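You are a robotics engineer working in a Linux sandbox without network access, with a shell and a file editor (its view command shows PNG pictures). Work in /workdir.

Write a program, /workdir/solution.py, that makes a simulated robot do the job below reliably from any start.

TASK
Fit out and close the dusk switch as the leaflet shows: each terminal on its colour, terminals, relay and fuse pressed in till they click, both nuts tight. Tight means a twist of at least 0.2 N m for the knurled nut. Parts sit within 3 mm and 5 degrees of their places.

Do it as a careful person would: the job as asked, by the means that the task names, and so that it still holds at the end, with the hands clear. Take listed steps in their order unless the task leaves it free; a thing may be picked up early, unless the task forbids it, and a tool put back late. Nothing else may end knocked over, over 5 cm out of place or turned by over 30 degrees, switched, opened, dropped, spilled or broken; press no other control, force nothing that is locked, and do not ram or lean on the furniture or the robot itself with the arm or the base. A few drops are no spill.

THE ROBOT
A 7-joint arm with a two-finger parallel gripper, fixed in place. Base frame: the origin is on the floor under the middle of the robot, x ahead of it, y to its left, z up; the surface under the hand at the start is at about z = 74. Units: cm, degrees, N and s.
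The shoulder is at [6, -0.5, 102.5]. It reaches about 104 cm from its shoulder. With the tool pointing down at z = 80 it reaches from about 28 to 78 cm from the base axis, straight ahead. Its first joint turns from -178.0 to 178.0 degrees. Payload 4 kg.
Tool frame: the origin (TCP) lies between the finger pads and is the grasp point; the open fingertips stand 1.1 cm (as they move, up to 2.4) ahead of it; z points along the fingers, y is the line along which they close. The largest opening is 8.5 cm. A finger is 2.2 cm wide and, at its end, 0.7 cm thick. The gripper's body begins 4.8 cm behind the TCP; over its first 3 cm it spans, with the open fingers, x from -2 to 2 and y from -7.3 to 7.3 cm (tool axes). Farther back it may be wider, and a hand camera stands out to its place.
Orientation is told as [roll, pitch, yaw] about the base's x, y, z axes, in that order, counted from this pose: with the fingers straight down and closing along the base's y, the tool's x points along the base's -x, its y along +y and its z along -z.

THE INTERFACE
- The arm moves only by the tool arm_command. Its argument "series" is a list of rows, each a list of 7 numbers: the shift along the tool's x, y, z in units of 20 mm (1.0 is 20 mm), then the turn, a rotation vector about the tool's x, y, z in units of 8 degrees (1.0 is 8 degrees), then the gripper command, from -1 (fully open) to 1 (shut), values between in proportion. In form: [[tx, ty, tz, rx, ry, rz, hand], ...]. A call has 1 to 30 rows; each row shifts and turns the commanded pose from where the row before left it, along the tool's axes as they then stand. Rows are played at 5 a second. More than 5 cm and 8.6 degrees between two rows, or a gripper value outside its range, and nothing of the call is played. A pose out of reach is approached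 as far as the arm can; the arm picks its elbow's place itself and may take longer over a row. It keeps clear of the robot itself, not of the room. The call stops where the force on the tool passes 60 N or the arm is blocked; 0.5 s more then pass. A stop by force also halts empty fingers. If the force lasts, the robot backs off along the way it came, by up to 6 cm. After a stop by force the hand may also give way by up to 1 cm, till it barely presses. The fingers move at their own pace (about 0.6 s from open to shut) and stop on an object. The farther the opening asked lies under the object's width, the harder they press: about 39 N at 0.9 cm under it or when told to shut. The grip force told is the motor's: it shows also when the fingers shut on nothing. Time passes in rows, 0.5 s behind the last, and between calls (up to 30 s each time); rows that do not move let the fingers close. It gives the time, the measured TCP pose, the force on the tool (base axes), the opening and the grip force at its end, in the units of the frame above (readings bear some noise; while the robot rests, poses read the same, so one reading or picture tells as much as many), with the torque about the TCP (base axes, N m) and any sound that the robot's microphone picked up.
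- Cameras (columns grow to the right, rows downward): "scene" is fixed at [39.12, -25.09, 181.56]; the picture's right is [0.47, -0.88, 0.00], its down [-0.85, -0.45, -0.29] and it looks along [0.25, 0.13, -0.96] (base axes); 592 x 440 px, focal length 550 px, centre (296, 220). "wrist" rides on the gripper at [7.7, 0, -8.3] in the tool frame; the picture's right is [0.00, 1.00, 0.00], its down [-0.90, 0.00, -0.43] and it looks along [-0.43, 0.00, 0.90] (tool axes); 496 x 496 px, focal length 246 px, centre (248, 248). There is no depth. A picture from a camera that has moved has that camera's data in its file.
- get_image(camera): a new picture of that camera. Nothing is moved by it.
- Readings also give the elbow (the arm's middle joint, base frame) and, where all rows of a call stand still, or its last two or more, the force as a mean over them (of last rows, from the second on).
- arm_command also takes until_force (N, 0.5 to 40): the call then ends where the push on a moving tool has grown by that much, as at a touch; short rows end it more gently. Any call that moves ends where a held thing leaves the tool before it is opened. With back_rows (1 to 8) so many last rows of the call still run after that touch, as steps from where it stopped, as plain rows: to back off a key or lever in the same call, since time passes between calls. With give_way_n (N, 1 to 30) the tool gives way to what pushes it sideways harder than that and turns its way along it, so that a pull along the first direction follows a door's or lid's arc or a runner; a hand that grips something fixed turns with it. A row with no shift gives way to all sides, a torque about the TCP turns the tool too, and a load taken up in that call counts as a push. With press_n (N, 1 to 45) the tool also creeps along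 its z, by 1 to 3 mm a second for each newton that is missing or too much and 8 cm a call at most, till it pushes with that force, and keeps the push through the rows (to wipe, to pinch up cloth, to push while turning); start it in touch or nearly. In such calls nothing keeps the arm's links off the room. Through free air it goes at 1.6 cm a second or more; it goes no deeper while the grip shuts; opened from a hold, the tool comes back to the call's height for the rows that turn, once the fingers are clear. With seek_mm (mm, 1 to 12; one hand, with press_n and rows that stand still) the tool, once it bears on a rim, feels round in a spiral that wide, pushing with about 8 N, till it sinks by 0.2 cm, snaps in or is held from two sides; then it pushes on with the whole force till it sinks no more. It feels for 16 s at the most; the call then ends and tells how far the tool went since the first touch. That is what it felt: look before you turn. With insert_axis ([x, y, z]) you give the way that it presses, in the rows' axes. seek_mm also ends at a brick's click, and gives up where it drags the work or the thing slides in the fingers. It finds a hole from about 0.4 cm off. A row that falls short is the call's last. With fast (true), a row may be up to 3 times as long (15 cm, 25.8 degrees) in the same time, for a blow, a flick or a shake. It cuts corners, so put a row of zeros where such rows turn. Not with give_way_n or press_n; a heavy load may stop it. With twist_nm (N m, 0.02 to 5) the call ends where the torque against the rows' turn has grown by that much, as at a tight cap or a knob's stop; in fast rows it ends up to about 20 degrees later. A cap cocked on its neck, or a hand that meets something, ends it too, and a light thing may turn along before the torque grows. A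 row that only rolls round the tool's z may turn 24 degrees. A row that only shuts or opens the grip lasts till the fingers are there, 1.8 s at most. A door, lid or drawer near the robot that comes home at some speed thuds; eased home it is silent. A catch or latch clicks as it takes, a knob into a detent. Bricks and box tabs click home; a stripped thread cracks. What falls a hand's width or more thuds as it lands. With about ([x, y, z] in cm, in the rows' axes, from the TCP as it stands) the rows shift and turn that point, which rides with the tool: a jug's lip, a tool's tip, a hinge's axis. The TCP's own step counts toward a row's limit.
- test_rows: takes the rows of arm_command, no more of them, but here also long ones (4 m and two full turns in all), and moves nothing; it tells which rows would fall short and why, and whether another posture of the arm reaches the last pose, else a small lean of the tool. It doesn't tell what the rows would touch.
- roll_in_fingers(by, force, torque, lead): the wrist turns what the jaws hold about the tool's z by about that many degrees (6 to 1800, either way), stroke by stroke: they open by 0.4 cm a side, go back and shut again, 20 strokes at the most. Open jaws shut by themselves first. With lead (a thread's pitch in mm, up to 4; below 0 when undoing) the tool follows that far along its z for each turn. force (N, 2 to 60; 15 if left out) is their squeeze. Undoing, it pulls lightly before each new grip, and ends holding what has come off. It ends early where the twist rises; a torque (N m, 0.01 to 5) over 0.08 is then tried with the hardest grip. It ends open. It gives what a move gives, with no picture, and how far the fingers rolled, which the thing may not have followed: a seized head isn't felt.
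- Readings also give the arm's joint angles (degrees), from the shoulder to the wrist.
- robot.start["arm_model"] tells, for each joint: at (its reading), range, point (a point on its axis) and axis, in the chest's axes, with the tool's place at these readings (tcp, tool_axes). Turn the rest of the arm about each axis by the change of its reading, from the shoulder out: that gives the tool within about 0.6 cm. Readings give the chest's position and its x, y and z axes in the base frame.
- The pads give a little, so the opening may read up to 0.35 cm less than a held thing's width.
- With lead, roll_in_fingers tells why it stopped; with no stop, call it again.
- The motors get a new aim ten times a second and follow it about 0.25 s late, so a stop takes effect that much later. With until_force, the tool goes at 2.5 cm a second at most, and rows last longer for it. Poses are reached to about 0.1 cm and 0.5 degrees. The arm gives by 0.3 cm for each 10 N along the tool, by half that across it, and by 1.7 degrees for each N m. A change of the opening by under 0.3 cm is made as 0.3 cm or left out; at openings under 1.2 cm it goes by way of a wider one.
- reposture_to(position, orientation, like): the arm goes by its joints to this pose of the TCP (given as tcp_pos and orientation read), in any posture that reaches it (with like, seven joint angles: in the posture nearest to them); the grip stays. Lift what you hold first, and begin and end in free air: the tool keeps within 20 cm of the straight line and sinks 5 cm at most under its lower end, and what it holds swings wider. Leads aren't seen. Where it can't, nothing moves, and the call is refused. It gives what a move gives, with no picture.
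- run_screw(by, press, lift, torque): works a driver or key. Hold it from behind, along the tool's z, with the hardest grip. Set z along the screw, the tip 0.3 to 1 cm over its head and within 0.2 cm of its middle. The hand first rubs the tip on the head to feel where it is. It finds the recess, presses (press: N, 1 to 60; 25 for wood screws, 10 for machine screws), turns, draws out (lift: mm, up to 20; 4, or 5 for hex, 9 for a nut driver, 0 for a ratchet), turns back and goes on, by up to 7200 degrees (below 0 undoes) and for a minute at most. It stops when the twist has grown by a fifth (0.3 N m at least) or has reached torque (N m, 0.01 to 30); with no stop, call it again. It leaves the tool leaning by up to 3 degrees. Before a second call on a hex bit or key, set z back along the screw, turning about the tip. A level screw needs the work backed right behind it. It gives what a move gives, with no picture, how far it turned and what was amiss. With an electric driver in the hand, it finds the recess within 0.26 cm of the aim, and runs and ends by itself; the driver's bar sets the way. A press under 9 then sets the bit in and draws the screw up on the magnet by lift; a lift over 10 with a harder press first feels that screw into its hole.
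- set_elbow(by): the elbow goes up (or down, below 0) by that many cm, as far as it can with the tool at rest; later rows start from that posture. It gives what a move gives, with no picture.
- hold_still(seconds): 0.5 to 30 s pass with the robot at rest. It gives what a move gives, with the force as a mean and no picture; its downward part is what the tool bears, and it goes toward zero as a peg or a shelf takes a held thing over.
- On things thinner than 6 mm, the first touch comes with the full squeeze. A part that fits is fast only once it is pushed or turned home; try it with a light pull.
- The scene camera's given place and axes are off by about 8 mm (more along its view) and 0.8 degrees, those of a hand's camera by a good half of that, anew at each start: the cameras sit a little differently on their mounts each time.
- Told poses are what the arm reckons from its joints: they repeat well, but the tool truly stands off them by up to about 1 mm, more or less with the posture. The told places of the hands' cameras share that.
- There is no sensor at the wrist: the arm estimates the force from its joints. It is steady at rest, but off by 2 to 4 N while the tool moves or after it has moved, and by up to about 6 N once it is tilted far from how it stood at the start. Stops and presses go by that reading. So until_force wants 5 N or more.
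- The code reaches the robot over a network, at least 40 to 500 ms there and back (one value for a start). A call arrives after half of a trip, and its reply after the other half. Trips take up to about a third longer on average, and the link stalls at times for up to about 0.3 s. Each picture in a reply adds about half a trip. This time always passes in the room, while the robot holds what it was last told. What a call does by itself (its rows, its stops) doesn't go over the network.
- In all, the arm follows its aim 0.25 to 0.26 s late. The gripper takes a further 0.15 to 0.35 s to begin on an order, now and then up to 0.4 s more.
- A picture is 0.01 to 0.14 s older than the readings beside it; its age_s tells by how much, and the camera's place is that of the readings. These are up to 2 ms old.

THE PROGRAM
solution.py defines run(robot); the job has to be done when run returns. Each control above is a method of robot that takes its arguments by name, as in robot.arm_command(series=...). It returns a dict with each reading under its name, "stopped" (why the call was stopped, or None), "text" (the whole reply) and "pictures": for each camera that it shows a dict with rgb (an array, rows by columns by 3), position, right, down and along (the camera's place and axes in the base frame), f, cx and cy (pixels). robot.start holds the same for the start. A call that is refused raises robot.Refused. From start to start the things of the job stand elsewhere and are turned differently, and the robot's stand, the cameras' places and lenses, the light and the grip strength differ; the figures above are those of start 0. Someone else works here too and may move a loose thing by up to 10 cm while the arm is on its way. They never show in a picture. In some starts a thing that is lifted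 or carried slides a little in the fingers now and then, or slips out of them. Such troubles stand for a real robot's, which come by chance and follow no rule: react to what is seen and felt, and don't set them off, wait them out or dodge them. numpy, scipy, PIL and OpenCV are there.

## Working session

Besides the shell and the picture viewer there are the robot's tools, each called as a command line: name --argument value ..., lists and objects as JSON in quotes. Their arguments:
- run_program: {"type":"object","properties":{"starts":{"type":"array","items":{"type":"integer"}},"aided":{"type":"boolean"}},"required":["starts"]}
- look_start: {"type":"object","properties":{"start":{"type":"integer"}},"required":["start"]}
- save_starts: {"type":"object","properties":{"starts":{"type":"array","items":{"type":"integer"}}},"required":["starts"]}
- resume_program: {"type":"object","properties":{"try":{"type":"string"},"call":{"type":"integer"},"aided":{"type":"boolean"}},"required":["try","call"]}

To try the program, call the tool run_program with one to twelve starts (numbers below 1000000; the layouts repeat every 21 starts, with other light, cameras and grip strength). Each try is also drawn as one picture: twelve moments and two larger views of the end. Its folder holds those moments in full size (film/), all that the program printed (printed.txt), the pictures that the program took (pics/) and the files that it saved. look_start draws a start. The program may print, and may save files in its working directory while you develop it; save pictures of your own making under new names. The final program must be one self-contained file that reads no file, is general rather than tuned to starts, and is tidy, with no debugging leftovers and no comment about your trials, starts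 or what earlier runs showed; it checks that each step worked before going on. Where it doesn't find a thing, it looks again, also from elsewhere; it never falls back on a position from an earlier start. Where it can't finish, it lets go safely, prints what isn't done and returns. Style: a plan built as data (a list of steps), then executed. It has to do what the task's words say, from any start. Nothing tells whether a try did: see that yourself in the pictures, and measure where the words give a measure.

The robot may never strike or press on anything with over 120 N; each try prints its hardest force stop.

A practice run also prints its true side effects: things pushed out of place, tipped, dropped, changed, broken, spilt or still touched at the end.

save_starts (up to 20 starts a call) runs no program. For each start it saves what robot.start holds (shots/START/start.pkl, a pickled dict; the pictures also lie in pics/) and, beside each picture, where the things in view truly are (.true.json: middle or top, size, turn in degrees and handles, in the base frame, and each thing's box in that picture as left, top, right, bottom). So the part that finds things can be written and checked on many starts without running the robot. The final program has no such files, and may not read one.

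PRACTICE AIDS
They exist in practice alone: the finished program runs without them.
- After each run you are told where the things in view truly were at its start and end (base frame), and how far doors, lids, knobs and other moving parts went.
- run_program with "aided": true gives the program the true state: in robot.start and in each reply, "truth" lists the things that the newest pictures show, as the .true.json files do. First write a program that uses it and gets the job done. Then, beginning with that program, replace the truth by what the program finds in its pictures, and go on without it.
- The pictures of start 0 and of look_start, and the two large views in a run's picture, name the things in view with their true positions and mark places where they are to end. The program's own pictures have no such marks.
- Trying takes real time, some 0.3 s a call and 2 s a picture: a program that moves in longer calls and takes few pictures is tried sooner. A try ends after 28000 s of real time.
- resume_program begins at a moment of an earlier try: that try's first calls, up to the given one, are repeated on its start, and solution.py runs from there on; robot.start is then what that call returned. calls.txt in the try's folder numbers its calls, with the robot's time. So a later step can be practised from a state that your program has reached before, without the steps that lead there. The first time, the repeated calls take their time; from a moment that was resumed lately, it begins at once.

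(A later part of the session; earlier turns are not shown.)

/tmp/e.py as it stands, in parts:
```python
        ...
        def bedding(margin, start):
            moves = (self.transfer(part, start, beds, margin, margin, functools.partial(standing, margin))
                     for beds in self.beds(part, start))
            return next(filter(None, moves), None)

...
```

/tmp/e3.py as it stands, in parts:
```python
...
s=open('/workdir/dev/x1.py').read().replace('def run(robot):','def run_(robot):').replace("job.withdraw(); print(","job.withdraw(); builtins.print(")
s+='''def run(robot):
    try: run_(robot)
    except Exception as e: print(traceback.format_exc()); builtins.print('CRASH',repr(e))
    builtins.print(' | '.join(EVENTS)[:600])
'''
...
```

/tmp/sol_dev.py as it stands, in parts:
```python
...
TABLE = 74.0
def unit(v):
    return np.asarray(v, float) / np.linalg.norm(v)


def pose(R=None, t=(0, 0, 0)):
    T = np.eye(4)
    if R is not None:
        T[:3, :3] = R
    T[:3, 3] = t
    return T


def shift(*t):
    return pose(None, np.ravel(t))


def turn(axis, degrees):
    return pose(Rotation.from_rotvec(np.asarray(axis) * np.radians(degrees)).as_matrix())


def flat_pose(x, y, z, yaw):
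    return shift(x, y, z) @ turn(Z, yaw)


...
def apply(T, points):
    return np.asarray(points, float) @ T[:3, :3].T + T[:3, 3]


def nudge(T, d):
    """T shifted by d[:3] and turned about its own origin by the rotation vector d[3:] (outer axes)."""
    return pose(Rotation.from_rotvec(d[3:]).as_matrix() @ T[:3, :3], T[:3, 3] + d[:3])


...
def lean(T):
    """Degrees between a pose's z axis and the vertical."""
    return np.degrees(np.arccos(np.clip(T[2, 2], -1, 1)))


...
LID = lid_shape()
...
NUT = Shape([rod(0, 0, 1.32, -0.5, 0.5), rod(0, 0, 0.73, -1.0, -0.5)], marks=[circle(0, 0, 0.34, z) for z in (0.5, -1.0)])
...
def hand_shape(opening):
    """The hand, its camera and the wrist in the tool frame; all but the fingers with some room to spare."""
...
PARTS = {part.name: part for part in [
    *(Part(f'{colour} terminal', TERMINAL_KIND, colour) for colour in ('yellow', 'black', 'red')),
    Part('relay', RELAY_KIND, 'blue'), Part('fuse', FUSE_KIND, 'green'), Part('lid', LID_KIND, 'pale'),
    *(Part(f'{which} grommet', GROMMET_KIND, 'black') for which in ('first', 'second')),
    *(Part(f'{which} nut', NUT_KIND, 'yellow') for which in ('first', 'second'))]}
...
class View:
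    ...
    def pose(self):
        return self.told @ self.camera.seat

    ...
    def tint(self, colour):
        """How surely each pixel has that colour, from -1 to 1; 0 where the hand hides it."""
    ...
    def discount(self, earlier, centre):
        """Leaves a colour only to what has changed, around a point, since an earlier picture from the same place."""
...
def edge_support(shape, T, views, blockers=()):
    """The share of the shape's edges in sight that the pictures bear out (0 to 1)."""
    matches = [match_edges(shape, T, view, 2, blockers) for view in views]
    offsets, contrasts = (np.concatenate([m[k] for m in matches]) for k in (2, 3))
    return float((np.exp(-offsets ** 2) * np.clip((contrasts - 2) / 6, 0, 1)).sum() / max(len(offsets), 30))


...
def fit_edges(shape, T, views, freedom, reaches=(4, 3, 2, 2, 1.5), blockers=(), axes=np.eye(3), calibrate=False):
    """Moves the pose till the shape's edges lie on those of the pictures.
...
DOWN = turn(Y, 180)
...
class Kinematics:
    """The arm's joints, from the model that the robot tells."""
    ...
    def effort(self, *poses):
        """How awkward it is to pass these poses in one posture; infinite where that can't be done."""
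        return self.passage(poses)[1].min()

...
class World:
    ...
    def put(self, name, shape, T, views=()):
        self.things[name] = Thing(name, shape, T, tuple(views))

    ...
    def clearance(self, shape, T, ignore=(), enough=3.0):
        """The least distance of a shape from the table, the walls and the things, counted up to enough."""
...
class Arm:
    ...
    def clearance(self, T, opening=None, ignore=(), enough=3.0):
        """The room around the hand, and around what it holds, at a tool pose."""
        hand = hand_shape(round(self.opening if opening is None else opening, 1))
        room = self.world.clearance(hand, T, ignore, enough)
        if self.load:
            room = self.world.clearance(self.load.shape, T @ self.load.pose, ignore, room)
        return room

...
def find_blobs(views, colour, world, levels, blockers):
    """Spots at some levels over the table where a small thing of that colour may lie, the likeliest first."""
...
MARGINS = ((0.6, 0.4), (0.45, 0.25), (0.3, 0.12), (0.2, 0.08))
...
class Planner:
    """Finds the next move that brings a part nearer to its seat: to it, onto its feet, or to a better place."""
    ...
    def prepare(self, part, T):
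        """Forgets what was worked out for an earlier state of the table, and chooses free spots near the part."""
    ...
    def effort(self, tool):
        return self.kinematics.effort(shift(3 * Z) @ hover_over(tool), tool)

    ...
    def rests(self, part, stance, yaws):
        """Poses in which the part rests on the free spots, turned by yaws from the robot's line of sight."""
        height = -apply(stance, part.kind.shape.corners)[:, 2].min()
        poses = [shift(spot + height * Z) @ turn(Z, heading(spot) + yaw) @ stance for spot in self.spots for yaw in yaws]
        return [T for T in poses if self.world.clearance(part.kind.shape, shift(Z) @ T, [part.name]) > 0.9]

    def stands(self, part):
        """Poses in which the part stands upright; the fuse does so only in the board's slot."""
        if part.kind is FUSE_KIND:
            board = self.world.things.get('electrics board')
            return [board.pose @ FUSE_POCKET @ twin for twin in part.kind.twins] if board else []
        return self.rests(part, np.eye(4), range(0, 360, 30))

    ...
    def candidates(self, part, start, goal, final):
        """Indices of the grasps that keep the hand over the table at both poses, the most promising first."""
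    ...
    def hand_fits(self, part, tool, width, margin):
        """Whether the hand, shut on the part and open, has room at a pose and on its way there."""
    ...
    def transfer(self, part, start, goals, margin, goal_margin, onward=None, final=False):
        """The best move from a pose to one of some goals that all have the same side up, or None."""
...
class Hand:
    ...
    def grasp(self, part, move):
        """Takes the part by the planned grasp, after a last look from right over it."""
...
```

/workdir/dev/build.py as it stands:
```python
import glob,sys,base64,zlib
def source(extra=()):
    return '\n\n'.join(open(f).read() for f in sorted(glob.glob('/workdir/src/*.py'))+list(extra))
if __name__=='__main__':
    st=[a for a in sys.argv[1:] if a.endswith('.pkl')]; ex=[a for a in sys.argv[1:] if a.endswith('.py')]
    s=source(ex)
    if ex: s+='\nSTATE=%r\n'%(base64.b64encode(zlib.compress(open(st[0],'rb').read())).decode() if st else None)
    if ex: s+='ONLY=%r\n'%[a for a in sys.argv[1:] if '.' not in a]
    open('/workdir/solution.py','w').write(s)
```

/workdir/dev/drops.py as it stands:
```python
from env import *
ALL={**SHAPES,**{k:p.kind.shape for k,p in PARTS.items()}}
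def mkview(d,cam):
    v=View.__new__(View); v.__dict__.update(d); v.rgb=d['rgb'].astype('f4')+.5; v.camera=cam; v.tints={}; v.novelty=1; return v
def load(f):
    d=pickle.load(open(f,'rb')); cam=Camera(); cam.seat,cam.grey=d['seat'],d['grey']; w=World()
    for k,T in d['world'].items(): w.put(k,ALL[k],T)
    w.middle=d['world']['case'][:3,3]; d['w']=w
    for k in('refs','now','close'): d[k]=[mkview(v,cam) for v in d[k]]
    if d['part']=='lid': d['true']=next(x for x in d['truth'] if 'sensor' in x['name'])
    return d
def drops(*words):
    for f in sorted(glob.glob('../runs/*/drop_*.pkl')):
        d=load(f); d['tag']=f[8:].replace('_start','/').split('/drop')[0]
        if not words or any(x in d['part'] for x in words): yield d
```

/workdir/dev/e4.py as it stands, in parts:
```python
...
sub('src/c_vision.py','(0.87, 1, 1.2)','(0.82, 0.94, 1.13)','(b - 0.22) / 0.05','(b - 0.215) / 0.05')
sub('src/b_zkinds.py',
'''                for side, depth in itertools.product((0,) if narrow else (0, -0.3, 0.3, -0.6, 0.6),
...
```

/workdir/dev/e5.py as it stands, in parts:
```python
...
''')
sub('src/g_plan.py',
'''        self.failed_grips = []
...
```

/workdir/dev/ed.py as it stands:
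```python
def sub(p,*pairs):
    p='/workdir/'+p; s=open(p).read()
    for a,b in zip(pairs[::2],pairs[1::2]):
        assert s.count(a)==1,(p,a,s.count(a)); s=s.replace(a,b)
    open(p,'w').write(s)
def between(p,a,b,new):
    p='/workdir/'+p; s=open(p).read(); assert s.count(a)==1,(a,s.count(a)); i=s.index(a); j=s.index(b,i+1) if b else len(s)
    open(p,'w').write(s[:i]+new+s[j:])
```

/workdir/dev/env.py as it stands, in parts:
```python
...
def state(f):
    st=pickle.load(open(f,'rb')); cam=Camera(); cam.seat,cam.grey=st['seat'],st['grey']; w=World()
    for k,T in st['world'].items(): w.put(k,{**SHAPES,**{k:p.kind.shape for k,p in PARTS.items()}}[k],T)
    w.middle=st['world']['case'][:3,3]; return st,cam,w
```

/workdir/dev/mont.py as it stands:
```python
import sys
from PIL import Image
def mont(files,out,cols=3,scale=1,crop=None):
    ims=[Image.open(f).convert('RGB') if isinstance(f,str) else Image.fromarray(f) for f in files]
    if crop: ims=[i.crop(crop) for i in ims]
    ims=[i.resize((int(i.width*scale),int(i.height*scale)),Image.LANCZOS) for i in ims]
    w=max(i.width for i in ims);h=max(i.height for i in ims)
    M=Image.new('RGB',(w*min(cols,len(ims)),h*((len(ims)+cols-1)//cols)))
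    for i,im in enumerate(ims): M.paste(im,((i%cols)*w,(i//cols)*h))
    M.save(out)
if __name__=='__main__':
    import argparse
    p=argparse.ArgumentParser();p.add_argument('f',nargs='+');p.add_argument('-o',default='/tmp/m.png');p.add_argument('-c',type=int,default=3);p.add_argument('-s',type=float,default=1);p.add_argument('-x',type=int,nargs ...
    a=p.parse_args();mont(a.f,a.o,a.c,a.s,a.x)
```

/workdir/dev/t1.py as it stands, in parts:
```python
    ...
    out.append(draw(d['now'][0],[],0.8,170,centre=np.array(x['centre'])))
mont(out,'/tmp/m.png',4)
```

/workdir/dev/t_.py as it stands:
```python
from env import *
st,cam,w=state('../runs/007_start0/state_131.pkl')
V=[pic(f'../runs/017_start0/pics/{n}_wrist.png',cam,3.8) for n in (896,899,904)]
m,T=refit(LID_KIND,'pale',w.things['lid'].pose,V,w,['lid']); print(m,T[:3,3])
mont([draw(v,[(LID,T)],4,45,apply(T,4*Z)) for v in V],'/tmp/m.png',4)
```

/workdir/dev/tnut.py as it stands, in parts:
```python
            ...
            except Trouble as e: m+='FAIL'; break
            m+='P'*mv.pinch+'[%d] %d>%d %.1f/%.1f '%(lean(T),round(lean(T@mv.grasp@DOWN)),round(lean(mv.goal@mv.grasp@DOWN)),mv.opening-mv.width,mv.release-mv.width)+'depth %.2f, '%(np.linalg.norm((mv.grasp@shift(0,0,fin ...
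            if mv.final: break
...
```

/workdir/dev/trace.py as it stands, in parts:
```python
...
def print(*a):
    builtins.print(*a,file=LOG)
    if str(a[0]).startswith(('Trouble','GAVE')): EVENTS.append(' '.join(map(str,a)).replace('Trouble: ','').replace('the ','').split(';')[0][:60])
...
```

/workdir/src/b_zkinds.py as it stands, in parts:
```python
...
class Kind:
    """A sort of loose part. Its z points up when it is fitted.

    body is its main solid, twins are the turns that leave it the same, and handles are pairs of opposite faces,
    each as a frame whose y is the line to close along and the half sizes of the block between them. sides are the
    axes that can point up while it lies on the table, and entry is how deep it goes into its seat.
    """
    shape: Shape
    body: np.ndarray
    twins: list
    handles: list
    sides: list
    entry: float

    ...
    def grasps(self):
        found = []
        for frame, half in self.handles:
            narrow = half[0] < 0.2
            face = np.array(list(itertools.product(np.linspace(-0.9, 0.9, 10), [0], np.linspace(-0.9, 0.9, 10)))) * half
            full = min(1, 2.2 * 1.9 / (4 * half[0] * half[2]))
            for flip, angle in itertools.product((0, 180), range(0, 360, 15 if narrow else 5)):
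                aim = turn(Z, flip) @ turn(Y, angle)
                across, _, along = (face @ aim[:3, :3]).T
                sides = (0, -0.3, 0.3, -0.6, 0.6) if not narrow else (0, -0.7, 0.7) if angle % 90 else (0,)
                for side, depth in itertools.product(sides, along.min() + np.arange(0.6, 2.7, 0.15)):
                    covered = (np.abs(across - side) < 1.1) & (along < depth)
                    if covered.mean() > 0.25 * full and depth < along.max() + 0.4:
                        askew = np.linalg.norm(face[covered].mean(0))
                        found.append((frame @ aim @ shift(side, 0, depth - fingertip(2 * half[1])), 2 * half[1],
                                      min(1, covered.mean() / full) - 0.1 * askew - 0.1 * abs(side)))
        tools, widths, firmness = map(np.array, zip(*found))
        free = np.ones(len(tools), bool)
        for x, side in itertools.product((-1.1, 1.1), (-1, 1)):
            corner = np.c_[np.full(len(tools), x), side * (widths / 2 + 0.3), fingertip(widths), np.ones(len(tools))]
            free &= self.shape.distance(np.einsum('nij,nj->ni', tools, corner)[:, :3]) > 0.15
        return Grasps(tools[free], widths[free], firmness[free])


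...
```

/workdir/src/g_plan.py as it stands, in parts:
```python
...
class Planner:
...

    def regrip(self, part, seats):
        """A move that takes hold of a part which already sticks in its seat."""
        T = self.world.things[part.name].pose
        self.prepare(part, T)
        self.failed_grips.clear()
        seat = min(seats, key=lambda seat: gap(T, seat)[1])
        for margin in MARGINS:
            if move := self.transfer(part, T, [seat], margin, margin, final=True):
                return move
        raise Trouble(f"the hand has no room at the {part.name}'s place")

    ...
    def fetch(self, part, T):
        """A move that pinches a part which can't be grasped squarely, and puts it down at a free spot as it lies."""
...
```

```bash
cd /workdir/dev; PYTHONPATH=. python3 /tmp/e.py && timeout 550 python3 tnut.py
```

```text
021_start11 table P[180] 0>0 0.9/0.6 depth 0.30, P[180] 0>0 0.9/0.6 depth 0.30, P[180] 0>0 0.9/0.6 depth 0.30, P[180] 0>0 0.9/0.6 depth 0.30, P[180] 0>0 0.9/0.6 depth 0.30,  3s
021_start11 lid P[179] 0>0 0.9/0.6 depth 0.30, P[179] 0>0 0.9/0.6 depth 0.30, P[179] 0>0 0.9/0.6 depth 0.30, P[179] 0>0 0.9/0.6 depth 0.30, P[179] 0>0 0.9/0.6 depth 0.30,  3s
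021_start12 table P[179] 0>0 0.9/0.6 depth 0.30, P[179] 0>0 0.9/0.6 depth 0.30, P[179] 0>0 0.9/0.6 depth 0.30, P[179] 0>0 0.9/0.6 depth 0.30, P[179] 0>0 0.9/0.6 depth 0.30,  2s
021_start12 lid P[179] 0>0 0.9/0.6 depth 0.30, P[179] 0>0 0.9/0.6 depth 0.30, P[179] 0>0 0.9/0.6 depth 0.30, P[179] 0>0 0.9/0.6 depth 0.30, P[179] 0>0 0.9/0.6 depth 0.30,  2s
021_start13 table P[179] 0>0 0.9/0.6 depth 0.30, P[179] 0>0 0.9/0.6 depth 0.30, P[179] 0>0 0.9/0.6 depth 0.30, P[179] 0>0 0.9/0.6 depth 0.30, P[179] 0>0 0.9/0.6 depth 0.30,  3s
021_start13 lid P[179] 0>0 0.9/0.6 depth 0.30, P[179] 0>0 0.9/0.6 depth 0.30, P[179] 0>0 0.9/0.6 depth 0.30, P[179] 0>0 0.9/0.6 depth 0.30, P[179] 0>0 0.9/0.6 depth 0.30,  3s
021_start14 table P[180] 0>0 0.9/0.6 depth 0.30, P[180] 0>0 0.9/0.6 depth 0.30, P[180] 0>0 0.9/0.6 depth 0.30, P[179] 0>0 0.9/0.6 depth 0.30, P[179] 0>0 0.9/0.6 depth 0.30,  3s
021_start14 lid P[179] 0>0 0.9/0.6 depth 0.30, P[179] 0>0 0.9/0.6 depth 0.30, P[179] 0>0 0.9/0.6 depth 0.30, P[179] 0>0 0.9/0.6 depth 0.30, P[179] 0>0 0.9/0.6 depth 0.30,  3s
021_start15 table P[180] 0>0 0.9/0.6 depth 0.30, P[180] 0>0 0.9/0.6 depth 0.30, P[180] 0>0 0.9/0.6 depth 0.30, P[180] 0>0 0.9/0.6 depth 0.30, P[180] 0>0 0.9/0.6 depth 0.30,  2s
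021_start15 lid P[179] 0>0 0.9/0.6 depth 0.30, P[179] 0>0 0.9/0.6 depth 0.30, P[179] 0>0 0.9/0.6 depth 0.30, P[179] 0>0 0.9/0.6 depth 0.30, P[179] 0>0 0.9/0.6 depth 0.30,  3s
021_start16 table P[180] 0>0 0.9/0.6 depth 0.30, P[180] 0>0 0.9/0.6 depth 0.30, P[180] 0>0 0.9/0.6 depth 0.30, P[180] 0>0 0.9/0.6 depth 0.30, P[180] 0>0 0.9/0.6 depth 0.30,  3s
021_start16 lid P[179] 0>0 0.9/0.6 depth 0.30, P[179] 0>0 0.9/0.6 depth 0.30, P[179] 0>0 0.9/0.6 depth 0.30, P[179] 0>0 0.9/0.6 depth 0.30, P[179] 0>0 0.9/0.6 depth 0.30,  3s
021_start17 table P[179] 0>0 0.9/0.6 depth 0.30, P[180] 0>0 0.9/0.6 depth 0.30, P[180] 0>0 0.9/0.6 depth 0.30, P[180] 0>0 0.9/0.6 depth 0.30, P[179] 0>0 0.9/0.6 depth 0.30,  2s
021_start17 lid P[179] 0>0 0.9/0.6 depth 0.30, P[179] 0>0 0.9/0.6 depth 0.30, P[179] 0>0 0.9/0.6 depth 0.30, P[179] 0>0 0.9/0.6 depth 0.30, P[179] 0>0 0.9/0.6 depth 0.30,  2s
021_start18 table P[180] 0>0 0.9/0.6 depth 0.30, P[180] 0>0 0.9/0.6 depth 0.30, P[180] 0>0 0.9/0.6 depth 0.30, P[180] 0>0 0.9/0.6 depth 0.30, P[180] 0>0 0.9/0.6 depth 0.30,  3s
021_start18 lid P[179] 0>0 0.9/0.6 depth 0.30, P[179] 0>0 0.9/0.6 depth 0.30, P[179] 0>0 0.9/0.6 depth 0.30, P[179] 0>0 0.9/0.6 depth 0.30, P[179] 0>0 0.9/0.6 depth 0.30,  2s
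021_start3 table P[180] 0>0 0.9/0.6 depth 0.30, P[180] 0>0 0.9/0.6 depth 0.30, P[180] 0>0 0.9/0.6 depth 0.30, P[180] 0>0 0.9/0.6 depth 0.30, P[179] 0>0 0.9/0.6 depth 0.30,  2s
021_start3 lid P[179] 0>0 0.9/0.6 depth 0.30, P[179] 0>0 0.9/0.6 depth 0.30, P[179] 0>0 0.9/0.6 depth 0.30, P[179] 0>0 0.9/0.6 depth 0.30, P[179] 0>0 0.9/0.6 depth 0.30,  2s
```

```bash
cd /workdir/dev; cat > /tmp/t.py <<'EOF'
from env import *
class A: pass
st,cam,w=state(sorted(glob.glob('../runs/021_start11/state_*.pkl'))[0])
a=A(); a.world=w; a.kinematics=Kinematics(st['start'],w); pl=Planner(a); p=PARTS['first nut']
T=shift(45,0,74.5)@turn(X,180)
g=p.kind.grasps
for tilt in (180,120,105,90):
    G=shift(45,0,0)@turn(Y,tilt); G=shift(0,0,74-apply(G,NUT.corners)[:,2].min())@G
    idx=pl.candidates(p,T,G,False)
    print(tilt,sorted({(round(lean(T@g.tools[i]@DOWN)),round(lean(G@g.tools[i]@DOWN))) for i in idx}))
EOF
PYTHONPATH=. python3 /tmp/t.py
```

```text
Traceback (most recent call last):
  File "/tmp/t.py", line 1, in <module>
    from env import *
  File "/workdir/dev/env.py", line 4, in <module>
    from sol_dev import *
  File "/tmp/sol_dev.py", line 8, in <module>
    import cv2
ModuleNotFoundError: No module named 'cv2'
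```

```bash
cd /workdir/dev; cp /tmp/t.py t_.py; python3 t_.py
```

```text
180 [(0, 0), (15, 15), (30, 30)]
120 [(0, 60), (30, 30)]
105 []
90 []
```

```bash
cd /workdir/dev; cat >> t_.py <<'EOF'
G=shift(45,0,0)@turn(Y,105); G=shift(0,0,74-apply(G,NUT.corners)[:,2].min())@G
C=hand_shape(2.6).corners
for t,f in zip(g.tools,g.firmness):
    if abs(t[1,1])>.999 and 0<lean(T@t@DOWN)<50 and t[0,2]>0:
        a,b=apply(T@t,C)[:,2].min()-74,apply(G@t,C)[:,2].min()-74
        if a>0: print(round(lean(T@t@DOWN)),round(lean(G@t@DOWN)),round(a,2),round(b,2),round(f,2),t[:3,0])
EOF
python3 t_.py
```

```text
180 [(0, 0), (15, 15), (30, 30)]
120 [(0, 60), (30, 30)]
105 []
90 []
15 60 0.09 -3.19 0.61 [ 0.97  0.   -0.26]
15 60 0.27 -3.8 0.54 [ 0.97  0.   -0.26]
15 60 0.12 -3.87 0.72 [ 0.97  0.   -0.26]
30 45 0.17 -0.11 0.57 [ 0.87  0.   -0.5 ]
30 45 0.04 -0.22 0.76 [ 0.87  0.   -0.5 ]
45 30 0.08 0.34 0.68 [ 0.71  0.   -0.71]
30 45 0.17 0.03 0.57 [-0.87  0.    0.5 ]
30 45 0.04 -0.08 0.76 [-0.87  0.    0.5 ]
15 60 0.09 0.39 0.61 [-0.97  0.    0.26]
15 60 0.27 -0.22 0.54 [-0.97  0.    0.26]
15 60 0.12 -0.3 0.72 [-0.97  0.    0.26]
```

```bash
cd /workdir/dev; cat > e_.py <<'EOF'
from ed import *
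sub('src/b_zkinds.py','for tilt in (55, 90)','for tilt in (55, 105)',
"                for side, depth in itertools.product(sides, along.min() + np.arange(0.6, 2.7, 0.15)):\n",
"                for side, depth in itertools.product(sides, along.min() + np.r_[[0.5] * narrow, np.arange(0.6, 2.7, 0.15)]):\n",
"            narrow = half[0] < 0.2\n","            narrow = bool(half[0] < 0.2)\n",
"axes that can point up while it lies on the table, and","axes that can point up as it is laid on the table, and")
EOF
python3 e_.py; sed -i 's/w.put(n,p.kind.shape,mv.goal); pl.used/G=mv.goal; G=(lambda a:nudge(G,np.r_[0,0,-.08,a*np.radians(15)]))(unit(np.cross(G[:3,2],Z))) if 100<lean(G)<110 else G; w.put(n,p.kind.shape,G); pl.used/' tnut.py; timeout 550 python3 tnut.py
```

```text
021_start11 table P[180] 0>0 0.9/0.6 depth 0.30, P[180] 0>0 0.9/0.6 depth 0.30, P[180] 0>0 0.9/0.6 depth 0.30, P[180] 0>0 0.9/0.6 depth 0.30, P[180] 0>0 0.9/0.6 depth 0.30,  18s
021_start11 lid P[179] 0>0 0.9/0.6 depth 0.30, P[179] 0>0 0.9/0.6 depth 0.30, P[179] 0>0 0.9/0.6 depth 0.30, P[179] 0>0 0.9/0.6 depth 0.30, P[179] 0>0 0.9/0.6 depth 0.30,  14s
021_start12 table P[179] 0>0 0.9/0.6 depth 0.30, P[179] 0>0 0.9/0.6 depth 0.30, P[179] 0>0 0.9/0.6 depth 0.30, P[179] 0>0 0.9/0.6 depth 0.30, P[179] 0>0 0.9/0.6 depth 0.30,  13s
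021_start12 lid P[179] 0>0 0.9/0.6 depth 0.30, P[179] 0>0 0.9/0.6 depth 0.30, P[179] 0>0 0.9/0.6 depth 0.30, P[179] 0>0 0.9/0.6 depth 0.30, P[179] 0>0 0.9/0.6 depth 0.30,  12s
021_start13 table P[179] 0>0 0.9/0.6 depth 0.30, P[179] 0>0 0.9/0.6 depth 0.30, P[179] 0>0 0.9/0.6 depth 0.30, P[179] 0>0 0.9/0.6 depth 0.30, P[179] 0>0 0.9/0.6 depth 0.30,  14s
021_start13 lid P[179] 0>0 0.9/0.6 depth 0.30, P[179] 0>0 0.9/0.6 depth 0.30, P[179] 0>0 0.9/0.6 depth 0.30, P[179] 0>0 0.9/0.6 depth 0.30, P[179] 0>0 0.9/0.6 depth 0.30,  15s
021_start14 table P[180] 0>0 0.9/0.6 depth 0.30, P[180] 0>0 0.9/0.6 depth 0.30, P[180] 0>0 0.9/0.6 depth 0.30, P[179] 0>0 0.9/0.6 depth 0.30, P[179] 0>0 0.9/0.6 depth 0.30,  15s
021_start14 lid P[179] 0>0 0.9/0.6 depth 0.30, P[179] 0>0 0.9/0.6 depth 0.30, P[179] 0>0 0.9/0.6 depth 0.30, P[179] 0>0 0.9/0.6 depth 0.30, P[179] 0>0 0.9/0.6 depth 0.30,  13s
021_start15 table P[180] 0>0 0.9/0.6 depth 0.30, P[180] 0>0 0.9/0.6 depth 0.30, P[180] 0>0 0.9/0.6 depth 0.30, P[180] 0>0 0.9/0.6 depth 0.30, P[180] 0>0 0.9/0.6 depth 0.30,  16s
021_start15 lid P[179] 0>0 0.9/0.6 depth 0.30, P[179] 0>0 0.9/0.6 depth 0.30, P[179] 0>0 0.9/0.6 depth 0.30, P[179] 0>0 0.9/0.6 depth 0.30, P[179] 0>0 0.9/0.6 depth 0.30,  15s
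021_start16 table P[180] 0>0 0.9/0.6 depth 0.30, P[180] 0>0 0.9/0.6 depth 0.30, P[180] 0>0 0.9/0.6 depth 0.30, P[180] 0>0 0.9/0.6 depth 0.30, P[180] 0>0 0.9/0.6 depth 0.30,  17s
021_start16 lid P[179] 0>0 0.9/0.6 depth 0.30, P[179] 0>0 0.9/0.6 depth 0.30, P[179] 0>0 0.9/0.6 depth 0.30, P[179] 0>0 0.9/0.6 depth 0.30, P[179] 0>0 0.9/0.6 depth 0.30,  16s
021_start17 table P[179] 0>0 0.9/0.6 depth 0.30, P[180] 0>0 0.9/0.6 depth 0.30, P[180] 0>0 0.9/0.6 depth 0.30, P[180] 0>0 0.9/0.6 depth 0.30, P[179] 0>0 0.9/0.6 depth 0.30,  14s
021_start17 lid P[179] 0>0 0.9/0.6 depth 0.30, P[179] 0>0 0.9/0.6 depth 0.30, P[179] 0>0 0.9/0.6 depth 0.30, P[179] 0>0 0.9/0.6 depth 0.30, P[179] 0>0 0.9/0.6 depth 0.30,  13s
021_start18 table P[180] 0>0 0.9/0.6 depth 0.30, P[180] 0>0 0.9/0.6 depth 0.30, P[180] 0>0 0.9/0.6 depth 0.30, P[180] 0>0 0.9/0.6 depth 0.30, P[180] 0>0 0.9/0.6 depth 0.30,  14s
021_start18 lid P[179] 0>0 0.9/0.6 depth 0.30, P[179] 0>0 0.9/0.6 depth 0.30, P[179] 0>0 0.9/0.6 depth 0.30, P[179] 0>0 0.9/0.6 depth 0.30, P[179] 0>0 0.9/0.6 depth 0.30,  13s
021_start3 table P[180] 0>0 0.9/0.6 depth 0.30, P[180] 0>0 0.9/0.6 depth 0.30, P[180] 0>0 0.9/0.6 depth 0.30, P[180] 0>0 0.9/0.6 depth 0.30, P[179] 0>0 0.9/0.6 depth 0.30,  13s
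021_start3 lid P[179] 0>0 0.9/0.6 depth 0.30, P[179] 0>0 0.9/0.6 depth 0.30, P[179] 0>0 0.9/0.6 depth 0.30, P[179] 0>0 0.9/0.6 depth 0.30, P[179] 0>0 0.9/0.6 depth 0.30,  13s
```

```bash
cd /workdir/dev; cat > t_.py <<'EOF'
from env import *
class A: pass
st,cam,w=state(sorted(glob.glob('../runs/021_start11/state_*.pkl'))[0])
a=A(); a.world=w; a.kinematics=Kinematics(st['start'],w); pl=Planner(a); p=PARTS['first nut']
T=shift(48,-5,74.5)@turn(X,180); w.put(p.name,NUT,T); pl.prepare(p,T)
def d(m,T): return m and (round(lean(T@m.grasp@DOWN)),round(lean(m.goal@m.grasp@DOWN)))
for tilt in (110,105,100,90,80):
    side=apply(turn(Y,tilt),Z); top = unit(Z - side[2] * side)
    beds=pl.rests(p, pose(np.array([top, np.cross(side, top), side])), (100, -100, 125, -125, 75, -75))
    for m in MARGINS[:3]:
        print(tilt,m,d(pl.transfer(p,T,beds,m,m),T),[d(pl.transfer(p,b,pl.stands(p),m,m),b) for b in beds[:6]],flush=True)
EOF
python3 t_.py
```

```text
110 (0.6, 0.4) None [None, None, None, None, None, None]
110 (0.45, 0.25) None [None, None, None, None, None, None]
110 (0.3, 0.12) None [None, None, None, None, None, None]
105 (0.6, 0.4) None [None, None, None, None, None, None]
105 (0.45, 0.25) None [None, None, None, None, None, None]
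105 (0.3, 0.12) None [None, None, None, None, None, None]
100 (0.6, 0.4) None [None, None, None, None, None, None]
100 (0.45, 0.25) None [None, None, None, None, None, None]
100 (0.3, 0.12) None [None, None, None, None, None, None]
90 (0.6, 0.4) None [(60, 30), (60, 30), (30, 60), (30, 60), (60, 30), (60, 30)]
90 (0.45, 0.25) None [(60, 30), (60, 30), (30, 60), (30, 60), (60, 30), (60, 30)]
90 (0.3, 0.12) None [(60, 30), (60, 30), (30, 60), (30, 60), (60, 30), (60, 30)]
80 (0.6, 0.4) None [(20, 60), (65, 15), (20, 60), (20, 60), (65, 15), (65, 15)]
80 (0.45, 0.25) None [(20, 60), (65, 15), (20, 60), (20, 60), (65, 15), (65, 15)]
80 (0.3, 0.12) None [(20, 60), (65, 15), (20, 60), (20, 60), (65, 15), (65, 15)]
```

```bash
cd /workdir/dev; cat > t_.py <<'EOF'
from env import *
class A: pass
st,cam,w=state(sorted(glob.glob('../runs/021_start11/state_*.pkl'))[0])
a=A(); a.world=w; a.kinematics=Kinematics(st['start'],w); pl=Planner(a); p=PARTS['first nut']
T=shift(48,-5,74.5)@turn(X,180); w.put(p.name,NUT,T); pl.prepare(p,T); g=p.kind.grasps
side=apply(turn(Y,105),Z); top = unit(Z - side[2] * side)
beds=pl.rests(p, pose(np.array([top, np.cross(side, top), side])), (100, -100, 125, -125, 75, -75))
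print(len(beds),len(g.tools))
for i in pl.candidates(p,T,beds[0],False):
    t=g.tools[i]; m=MARGINS[2]
    print(round(lean(T@t@DOWN)),round(lean(beds[0]@t@DOWN)),pl.effort(T@t),pl.hand_fits(p,T@t,2.64,m),np.array([pl.effort(b@t) for b in beds[:12]]),[pl.hand_fits(p,b@t,2.64,m) for b in beds[:3]], [round(apply(beds[0]@t,hand_shape(o).corners)[:,2].min()-74,2) for o in (2.6,3.2,3.8)])
EOF
python3 t_.py
```

```text
24 7872
45 30 inf False [0.06 0.08 0.03 0.03 0.15 0.26 0.11 0.14 0.03 0.04 0.49 0.71] [True, True, True] [np.float64(0.43), np.float64(0.47), np.float64(0.52)]
15 60 0.00391552025996607 False [0.2  0.25  inf 0.79 0.49 0.62 0.33 0.35 0.41 0.32 0.7  0.69] [True, True, True] [np.float64(0.44), np.float64(0.46), np.float64(0.49)]
```

```bash
cd /workdir/dev; cat >> t_.py <<'EOF'
    for o in (2.6,3.2): print('  ',w.clearance(hand_shape(o),T@t,[p.name]),apply(T@t,hand_shape(o).corners)[:,2].min()-74)
print({k:t.pose[:3,3].round() for k,t in w.things.items()})
for tilt in (105,90):
    side=apply(turn(Y,tilt),Z); top = unit(Z - side[2] * side)
    b=pl.rests(p, pose(np.array([top, np.cross(side, top), side])), (100,))[0]; s=pl.stands(p)[0]
    print(tilt,sorted({(round(lean(b@g.tools[i]@DOWN)),round(lean(s@g.tools[i]@DOWN))) for i in pl.candidates(p,b,s,False)}))
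EOF
python3 t_.py
```

```text
24 7872
45 30 inf False [0.06 0.08 0.03 0.03 0.15 0.26 0.11 0.14 0.03 0.04 0.49 0.71] [True, True, True] [np.float64(0.43), np.float64(0.47), np.float64(0.52)]
   -0.13806257447393655 0.15421812788335387
   -0.1377143124562772 0.1878477837712893
15 60 0.00391552025996607 False [0.2  0.25  inf 0.79 0.49 0.62 0.33 0.35 0.41 0.32 0.7  0.69] [True, True, True] [np.float64(0.44), np.float64(0.46), np.float64(0.49)]
   -1.1845758395246442 0.18336584466790384
   -1.1845758395246442 0.22930480893136007
{'leaflet': array([ 76., -10.,  75.]), 'case': array([ 56., -13.,  74.]), 'lid': array([ 62., -51.,  75.]), 'electrics board': array([54., 14., 74.]), 'closing board': array([ 59., -40.,  74.]), 'yellow terminal': array([63., 23., 76.]), 'first nut': array([48., -5., 74.]), 'second nut': array([ 55., -34.,  76.]), 'black terminal': array([60., 16., 76.]), 'first grommet': array([ 69., -31.,  76.]), 'second grommet': array([ 67., -38.,  76.]), 'red terminal': array([54., 18., 76.]), 'relay': array([59.,  8., 76.]), 'fuse': array([45.,  2., 75.])}
105 []
90 [(30, 60), (45, 45), (60, 30)]
```

```bash
cd /workdir/dev; cat > e_.py <<'EOF'
from ed import *
between('src/g_plan.py','        def bedding(margin, start):','    def regrip(','''        def bedding(margin, start, ahead=True):
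            onward = functools.partial(standing, margin) if ahead else None
            moves = (self.transfer(part, start, beds, margin, margin, onward) for beds in self.beds(part, start))
            return next(filter(None, moves), None)

        ways = seating, standing, bedding
        options = list(itertools.product(MARGINS[:-1], ways))
        if self.used_spots and np.linalg.norm(self.used_spots[-1] - T[:3, 3]) < 1.5:
            options.sort(key=lambda option: ways.index(option[1]))
        move = next(filter(None, (way(margin, T) for margin, way in options)), None)
        return move or bedding(MARGINS[1], T, ahead=False) or self.fetch(part, T)

''')
EOF
python3 e_.py; timeout 570 python3 tnut.py
```

```text
021_start11 table [180] 45>30 0.9/0.9 depth 0.71, [90] 30>60 1.2/1.2 depth 0.75, [0] 0>0 1.2/1.2 depth 0.60,  2s
021_start11 lid [179] 15>60 0.9/0.9 depth 0.03, [90] 60>30 1.2/1.2 depth 0.29, [0] 0>0 1.2/1.2 depth 0.60,  2s
021_start12 table [179] 15>60 0.9/0.9 depth 0.03, [90] 60>30 1.2/1.2 depth 0.29, [0] 0>0 1.2/1.2 depth 0.60,  3s
021_start12 lid [179] 15>60 0.9/0.9 depth 0.03, [90] 60>30 1.2/1.2 depth 0.29, [0] 0>0 1.2/1.2 depth 0.60,  1s
021_start13 table [179] 45>30 0.9/0.9 depth 0.71, [90] 30>60 1.2/1.2 depth 0.75, [0] 0>0 1.2/1.2 depth 0.60,  2s
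021_start13 lid [179] 15>60 0.9/0.9 depth 0.03, [90] 60>30 1.2/1.2 depth 0.29, [0] 0>0 1.2/1.2 depth 0.60,  2s
021_start14 table [180] 15>60 0.9/0.9 depth 0.03, [90] 60>30 1.2/1.2 depth 0.29, [0] 0>0 1.2/1.2 depth 0.60,  2s
021_start14 lid [179] 15>60 0.9/0.9 depth 0.03, [90] 60>30 1.2/1.2 depth 0.29, [0] 0>0 1.2/1.2 depth 0.60,  1s
021_start15 table [180] 15>60 0.9/0.9 depth 0.03, [90] 60>30 1.2/1.2 depth 0.29, [0] 0>0 1.2/1.2 depth 0.60,  3s
021_start15 lid [179] 15>60 0.9/0.9 depth 0.03, [90] 60>30 1.2/1.2 depth 0.29, [0] 0>0 1.2/1.2 depth 0.60,  1s
021_start16 table [180] 45>30 0.9/0.9 depth 0.71, [90] 60>30 1.2/1.2 depth 0.29, [0] 0>0 1.2/1.2 depth 0.60,  2s
021_start16 lid [179] 15>60 0.9/0.9 depth 0.03, [90] 60>30 1.2/1.2 depth 0.29, [0] 0>0 1.2/1.2 depth 0.60,  2s
021_start17 table [179] 45>30 0.9/0.9 depth 0.71, [90] 60>30 1.2/1.2 depth 0.29, [0] 0>0 1.2/1.2 depth 0.60,  2s
021_start17 lid [179] 15>60 0.9/0.9 depth 0.03, [90] 60>30 1.2/1.2 depth 0.29, [0] 0>0 1.2/1.2 depth 0.60,  2s
021_start18 table [180] 45>30 0.9/0.9 depth 0.71, [90] 60>30 1.2/1.2 depth 0.29, [0] 0>0 1.2/1.2 depth 0.60,  3s
021_start18 lid [179] 15>60 0.9/0.9 depth 0.03, [90] 60>30 1.2/1.2 depth 0.29, [0] 0>0 1.2/1.2 depth 0.60,  2s
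021_start3 table [180] 45>30 0.9/0.9 depth 0.71, [90] 60>30 1.2/1.2 depth 0.29, [0] 0>0 1.2/1.2 depth 0.60,  2s
021_start3 lid [179] 15>60 0.9/0.9 depth 0.03, [90] 60>30 1.2/1.2 depth 0.29, [0] 0>0 1.2/1.2 depth 0.60,  2s
```

```bash
cd /workdir/dev; cat > tlid.py <<'EOF'
from drops import *
ims=[]
for d in drops('lid'):
    w=d['w']; case=w.things['case']; views=d['now']; t0=time.time()
    for v,r in zip(views,d['refs']): v.discount(r,case.pose[:3,3]+2.5*Z)
    spots=[s for s in find_blobs(views,'black',w,np.arange(5,11,0.8),())if np.linalg.norm((s-case.pose[:3,3])[:2])<14][:3]
    tr=np.array(d['true']['centre'])
    print(d['tag'],'true',tr,d['true']['tilt'],{k:v for k,v in d['true'].items() if k in('turn','size')},'spots',[ (s-tr).round(1) for s in spots])
    ims.append(np.hstack([np.clip(v.rgb,0,255).astype('u1')[::2,::2] for v in views[:2]]+[np.repeat(((v.tint('black')+1)*127).astype('u1')[::2,::2,None],3,2) for v in views[:2]]))
cv2.imwrite('/tmp/m.png',np.vstack([np.hstack(ims[i:i+2]) for i in range(0,len(ims),2)])[...,::-1])
EOF
python3 tlid.py
```

```text
023/0 true [ 62.2 -13.5  82.1] 8 {'size': [14.0, 13.5, 5.5]} spots [array([-2.6,  7.1, -3.1]), array([ 1. , -0.1, -2.3]), array([-7.8, -1.7, -3.1])]
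023/10 true [50.8 -9.1 82.2] 11 {'size': [14.0, 13.5, 5.5]} spots [array([ 0.4,  0.7, -2.4]), array([ 3.6, -4.9, -0.8]), array([-8.4, -1.3,  1.6])]
023/12 true [ 65.1 -17.3  80.7] 0 {'size': [14.0, 13.5, 5.5]} spots [array([-8.3,  0.9,  3.9]), array([ 0.9,  0.1, -1.7]), array([-5.9, -1.5, -1.7])]
023/13 true [61.3  3.6 82.1] 11 {'size': [14.0, 13.5, 5.5]} spots [array([ 0.7,  0.8, -2.3]), array([-3.7,  4.8, -1.5]), array([-7.3, -3.2,  2.5])]
023/19 true [ 61.1 -31.9  81.6] 14 {'size': [14.0, 13.5, 5.5]} spots [array([ 0.9,  0.3, -2.6]), array([-5.9, -4.1, -2.6]), array([-5.1, -0.9, -1. ])]
023/2 true [75.1 -9.2 79.9] 27 {'size': [14.0, 13.5, 5.5]} spots [array([-0.7,  0. ,  0.7]), array([4.1, 0.4, 1.5]), array([-5.9,  2.4, -0.9])]
023/3 true [ 63.3 -15.4  80.7] 0 {'size': [14.0, 13.5, 5.5]} spots [array([ 0.7,  0.2, -1.7]), array([1.9, 6.2, 3.9]), array([-0.5, -5. , -0.1])]
023/5 true [64.3 -4.5 80.7] 0 {'size': [14.0, 13.5, 5.5]} spots [array([-8.3, -1.1, -1.7]), array([ 0.9,  0.1, -1.7]), array([-1.5,  0.5,  0.7])]
```

View /tmp/m.png

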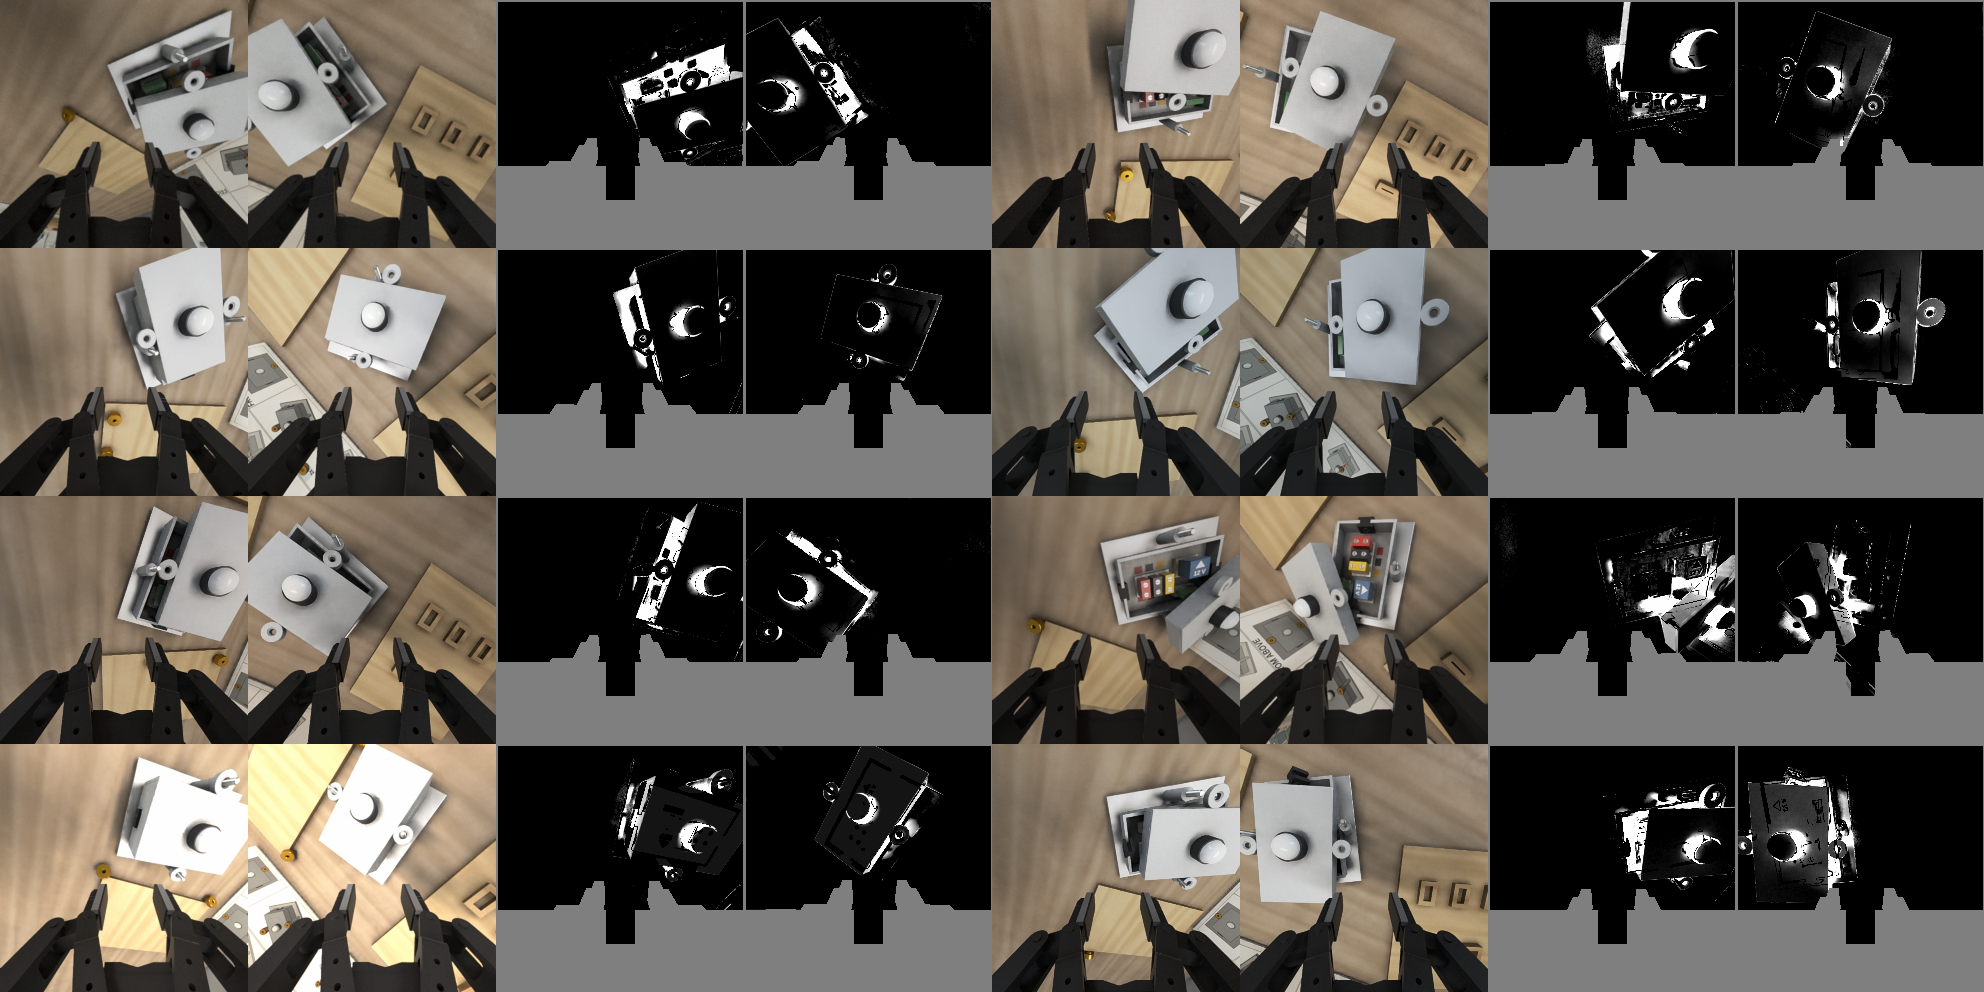

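```bash
cd /workdir/dev; cat > tlid.py <<'EOF'
from drops import *
ims=[]
def fit_lid(spots,views):
    rng=np.random.default_rng(0); fits=[]
    def fit(T):
        T=fit_edges(LID,T,views,(2,2,2,.3,.3,.5),(16,13,10,8,6,4,3,2,1.5)); fits.append((edge_support(LID,T,views),T))
    for s in spots:
        for yaw in range(0,180,20): fit(flat_pose(*s[:2],TABLE+4.7,yaw))
    first=max(f[0] for f in fits)
    for k in range(60):
        m,T=max(fits,key=itemgetter(0))
        if m>.6: break
        c=T@shift(0,0,4); fit(nudge(c,rng.normal(size=6)*(.5,.5,1,.2,.2,.3))@shift(0,0,-4))
    return first,k,*max(fits,key=itemgetter(0))
for d in drops('lid'):
    w=d['w']; case=w.things['case']; views=d['now']; t0=time.time()
    spots=[s for s in find_blobs(views,'black',w,np.arange(5,9,1.),())if np.linalg.norm((s-case.pose[:3,3])[:2])<14][:3]
    tr=np.array(d['true']['centre'])
    first,k,m,T=fit_lid(spots,views)
    print(d['tag'],d['true']['tilt'],'spots',[ (s-tr).round(1) for s in spots],'%.2f %d %.2f'%(first,k,m),apply(T,LID.middle)-tr,'%.0f'%lean(T),'%.0fs'%(time.time()-t0),flush=True)
EOF
python3 tlid.py
```

```text
023/0 8 spots [array([-3. ,  7.1, -3.1]), array([-3. ,  5.1, -1.1]), array([ 1. ,  0.3, -2.1])] 0.73 0 0.73 [ 0.01  0.08 -0.01] 8 2s
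023/10 11 spots [array([ 0.4,  0.3, -2.2]), array([ 6.4, -6.1, -3.2]), array([-3.6, -7.7, -3.2])] 0.78 0 0.78 [ 0.   -0.05 -0.12] 11 2s
023/12 0 spots [array([ 0.9,  0.1, -1.7]), array([-4.3, -3.5, -0.7]), array([ 3.3, -7.5, -1.7])] 0.78 0 0.78 [0.05 0.04 0.01] 0 2s
023/13 11 spots [array([ 7.9, -2. , -3.1]), array([-0.1, -8.8, -3.1]), array([ 0.7,  0.8, -2.1])] 0.72 0 0.72 [-0.01  0.02 -0.08] 11 2s
023/19 14 spots [array([-6.3, -4.5, -2.6]), array([ 0.9,  0.3, -2.6]), array([-4.3,  4.3, -1.6])] 0.81 0 0.81 [ 0.02  0.02 -0.18] 14 2s
023/2 27 spots [array([-0.7,  0. ,  1.1]), array([-5.5,  6.8, -0.9]), array([-11.5,  -3.6,  -0.9])] 0.24 4 0.74 [-0.03  0.07 -0.03] 27 2s
023/3 0 spots [array([ 0.7,  0.2, -1.7]), array([-2.1,  5. , -0.7]), array([-8.5, -1.4,  1.3])] 0.60 0 0.60 [ 0.03  0.14 -0.1 ] 0 2s
023/5 0 spots [array([-7.5, -3.5, -0.7]), array([-4.7,  3.7,  0.3]), array([-1.5,  0.1,  0.3])] 0.46 1 0.78 [ 0.01 -0.02 -0.04] 0 2s
```

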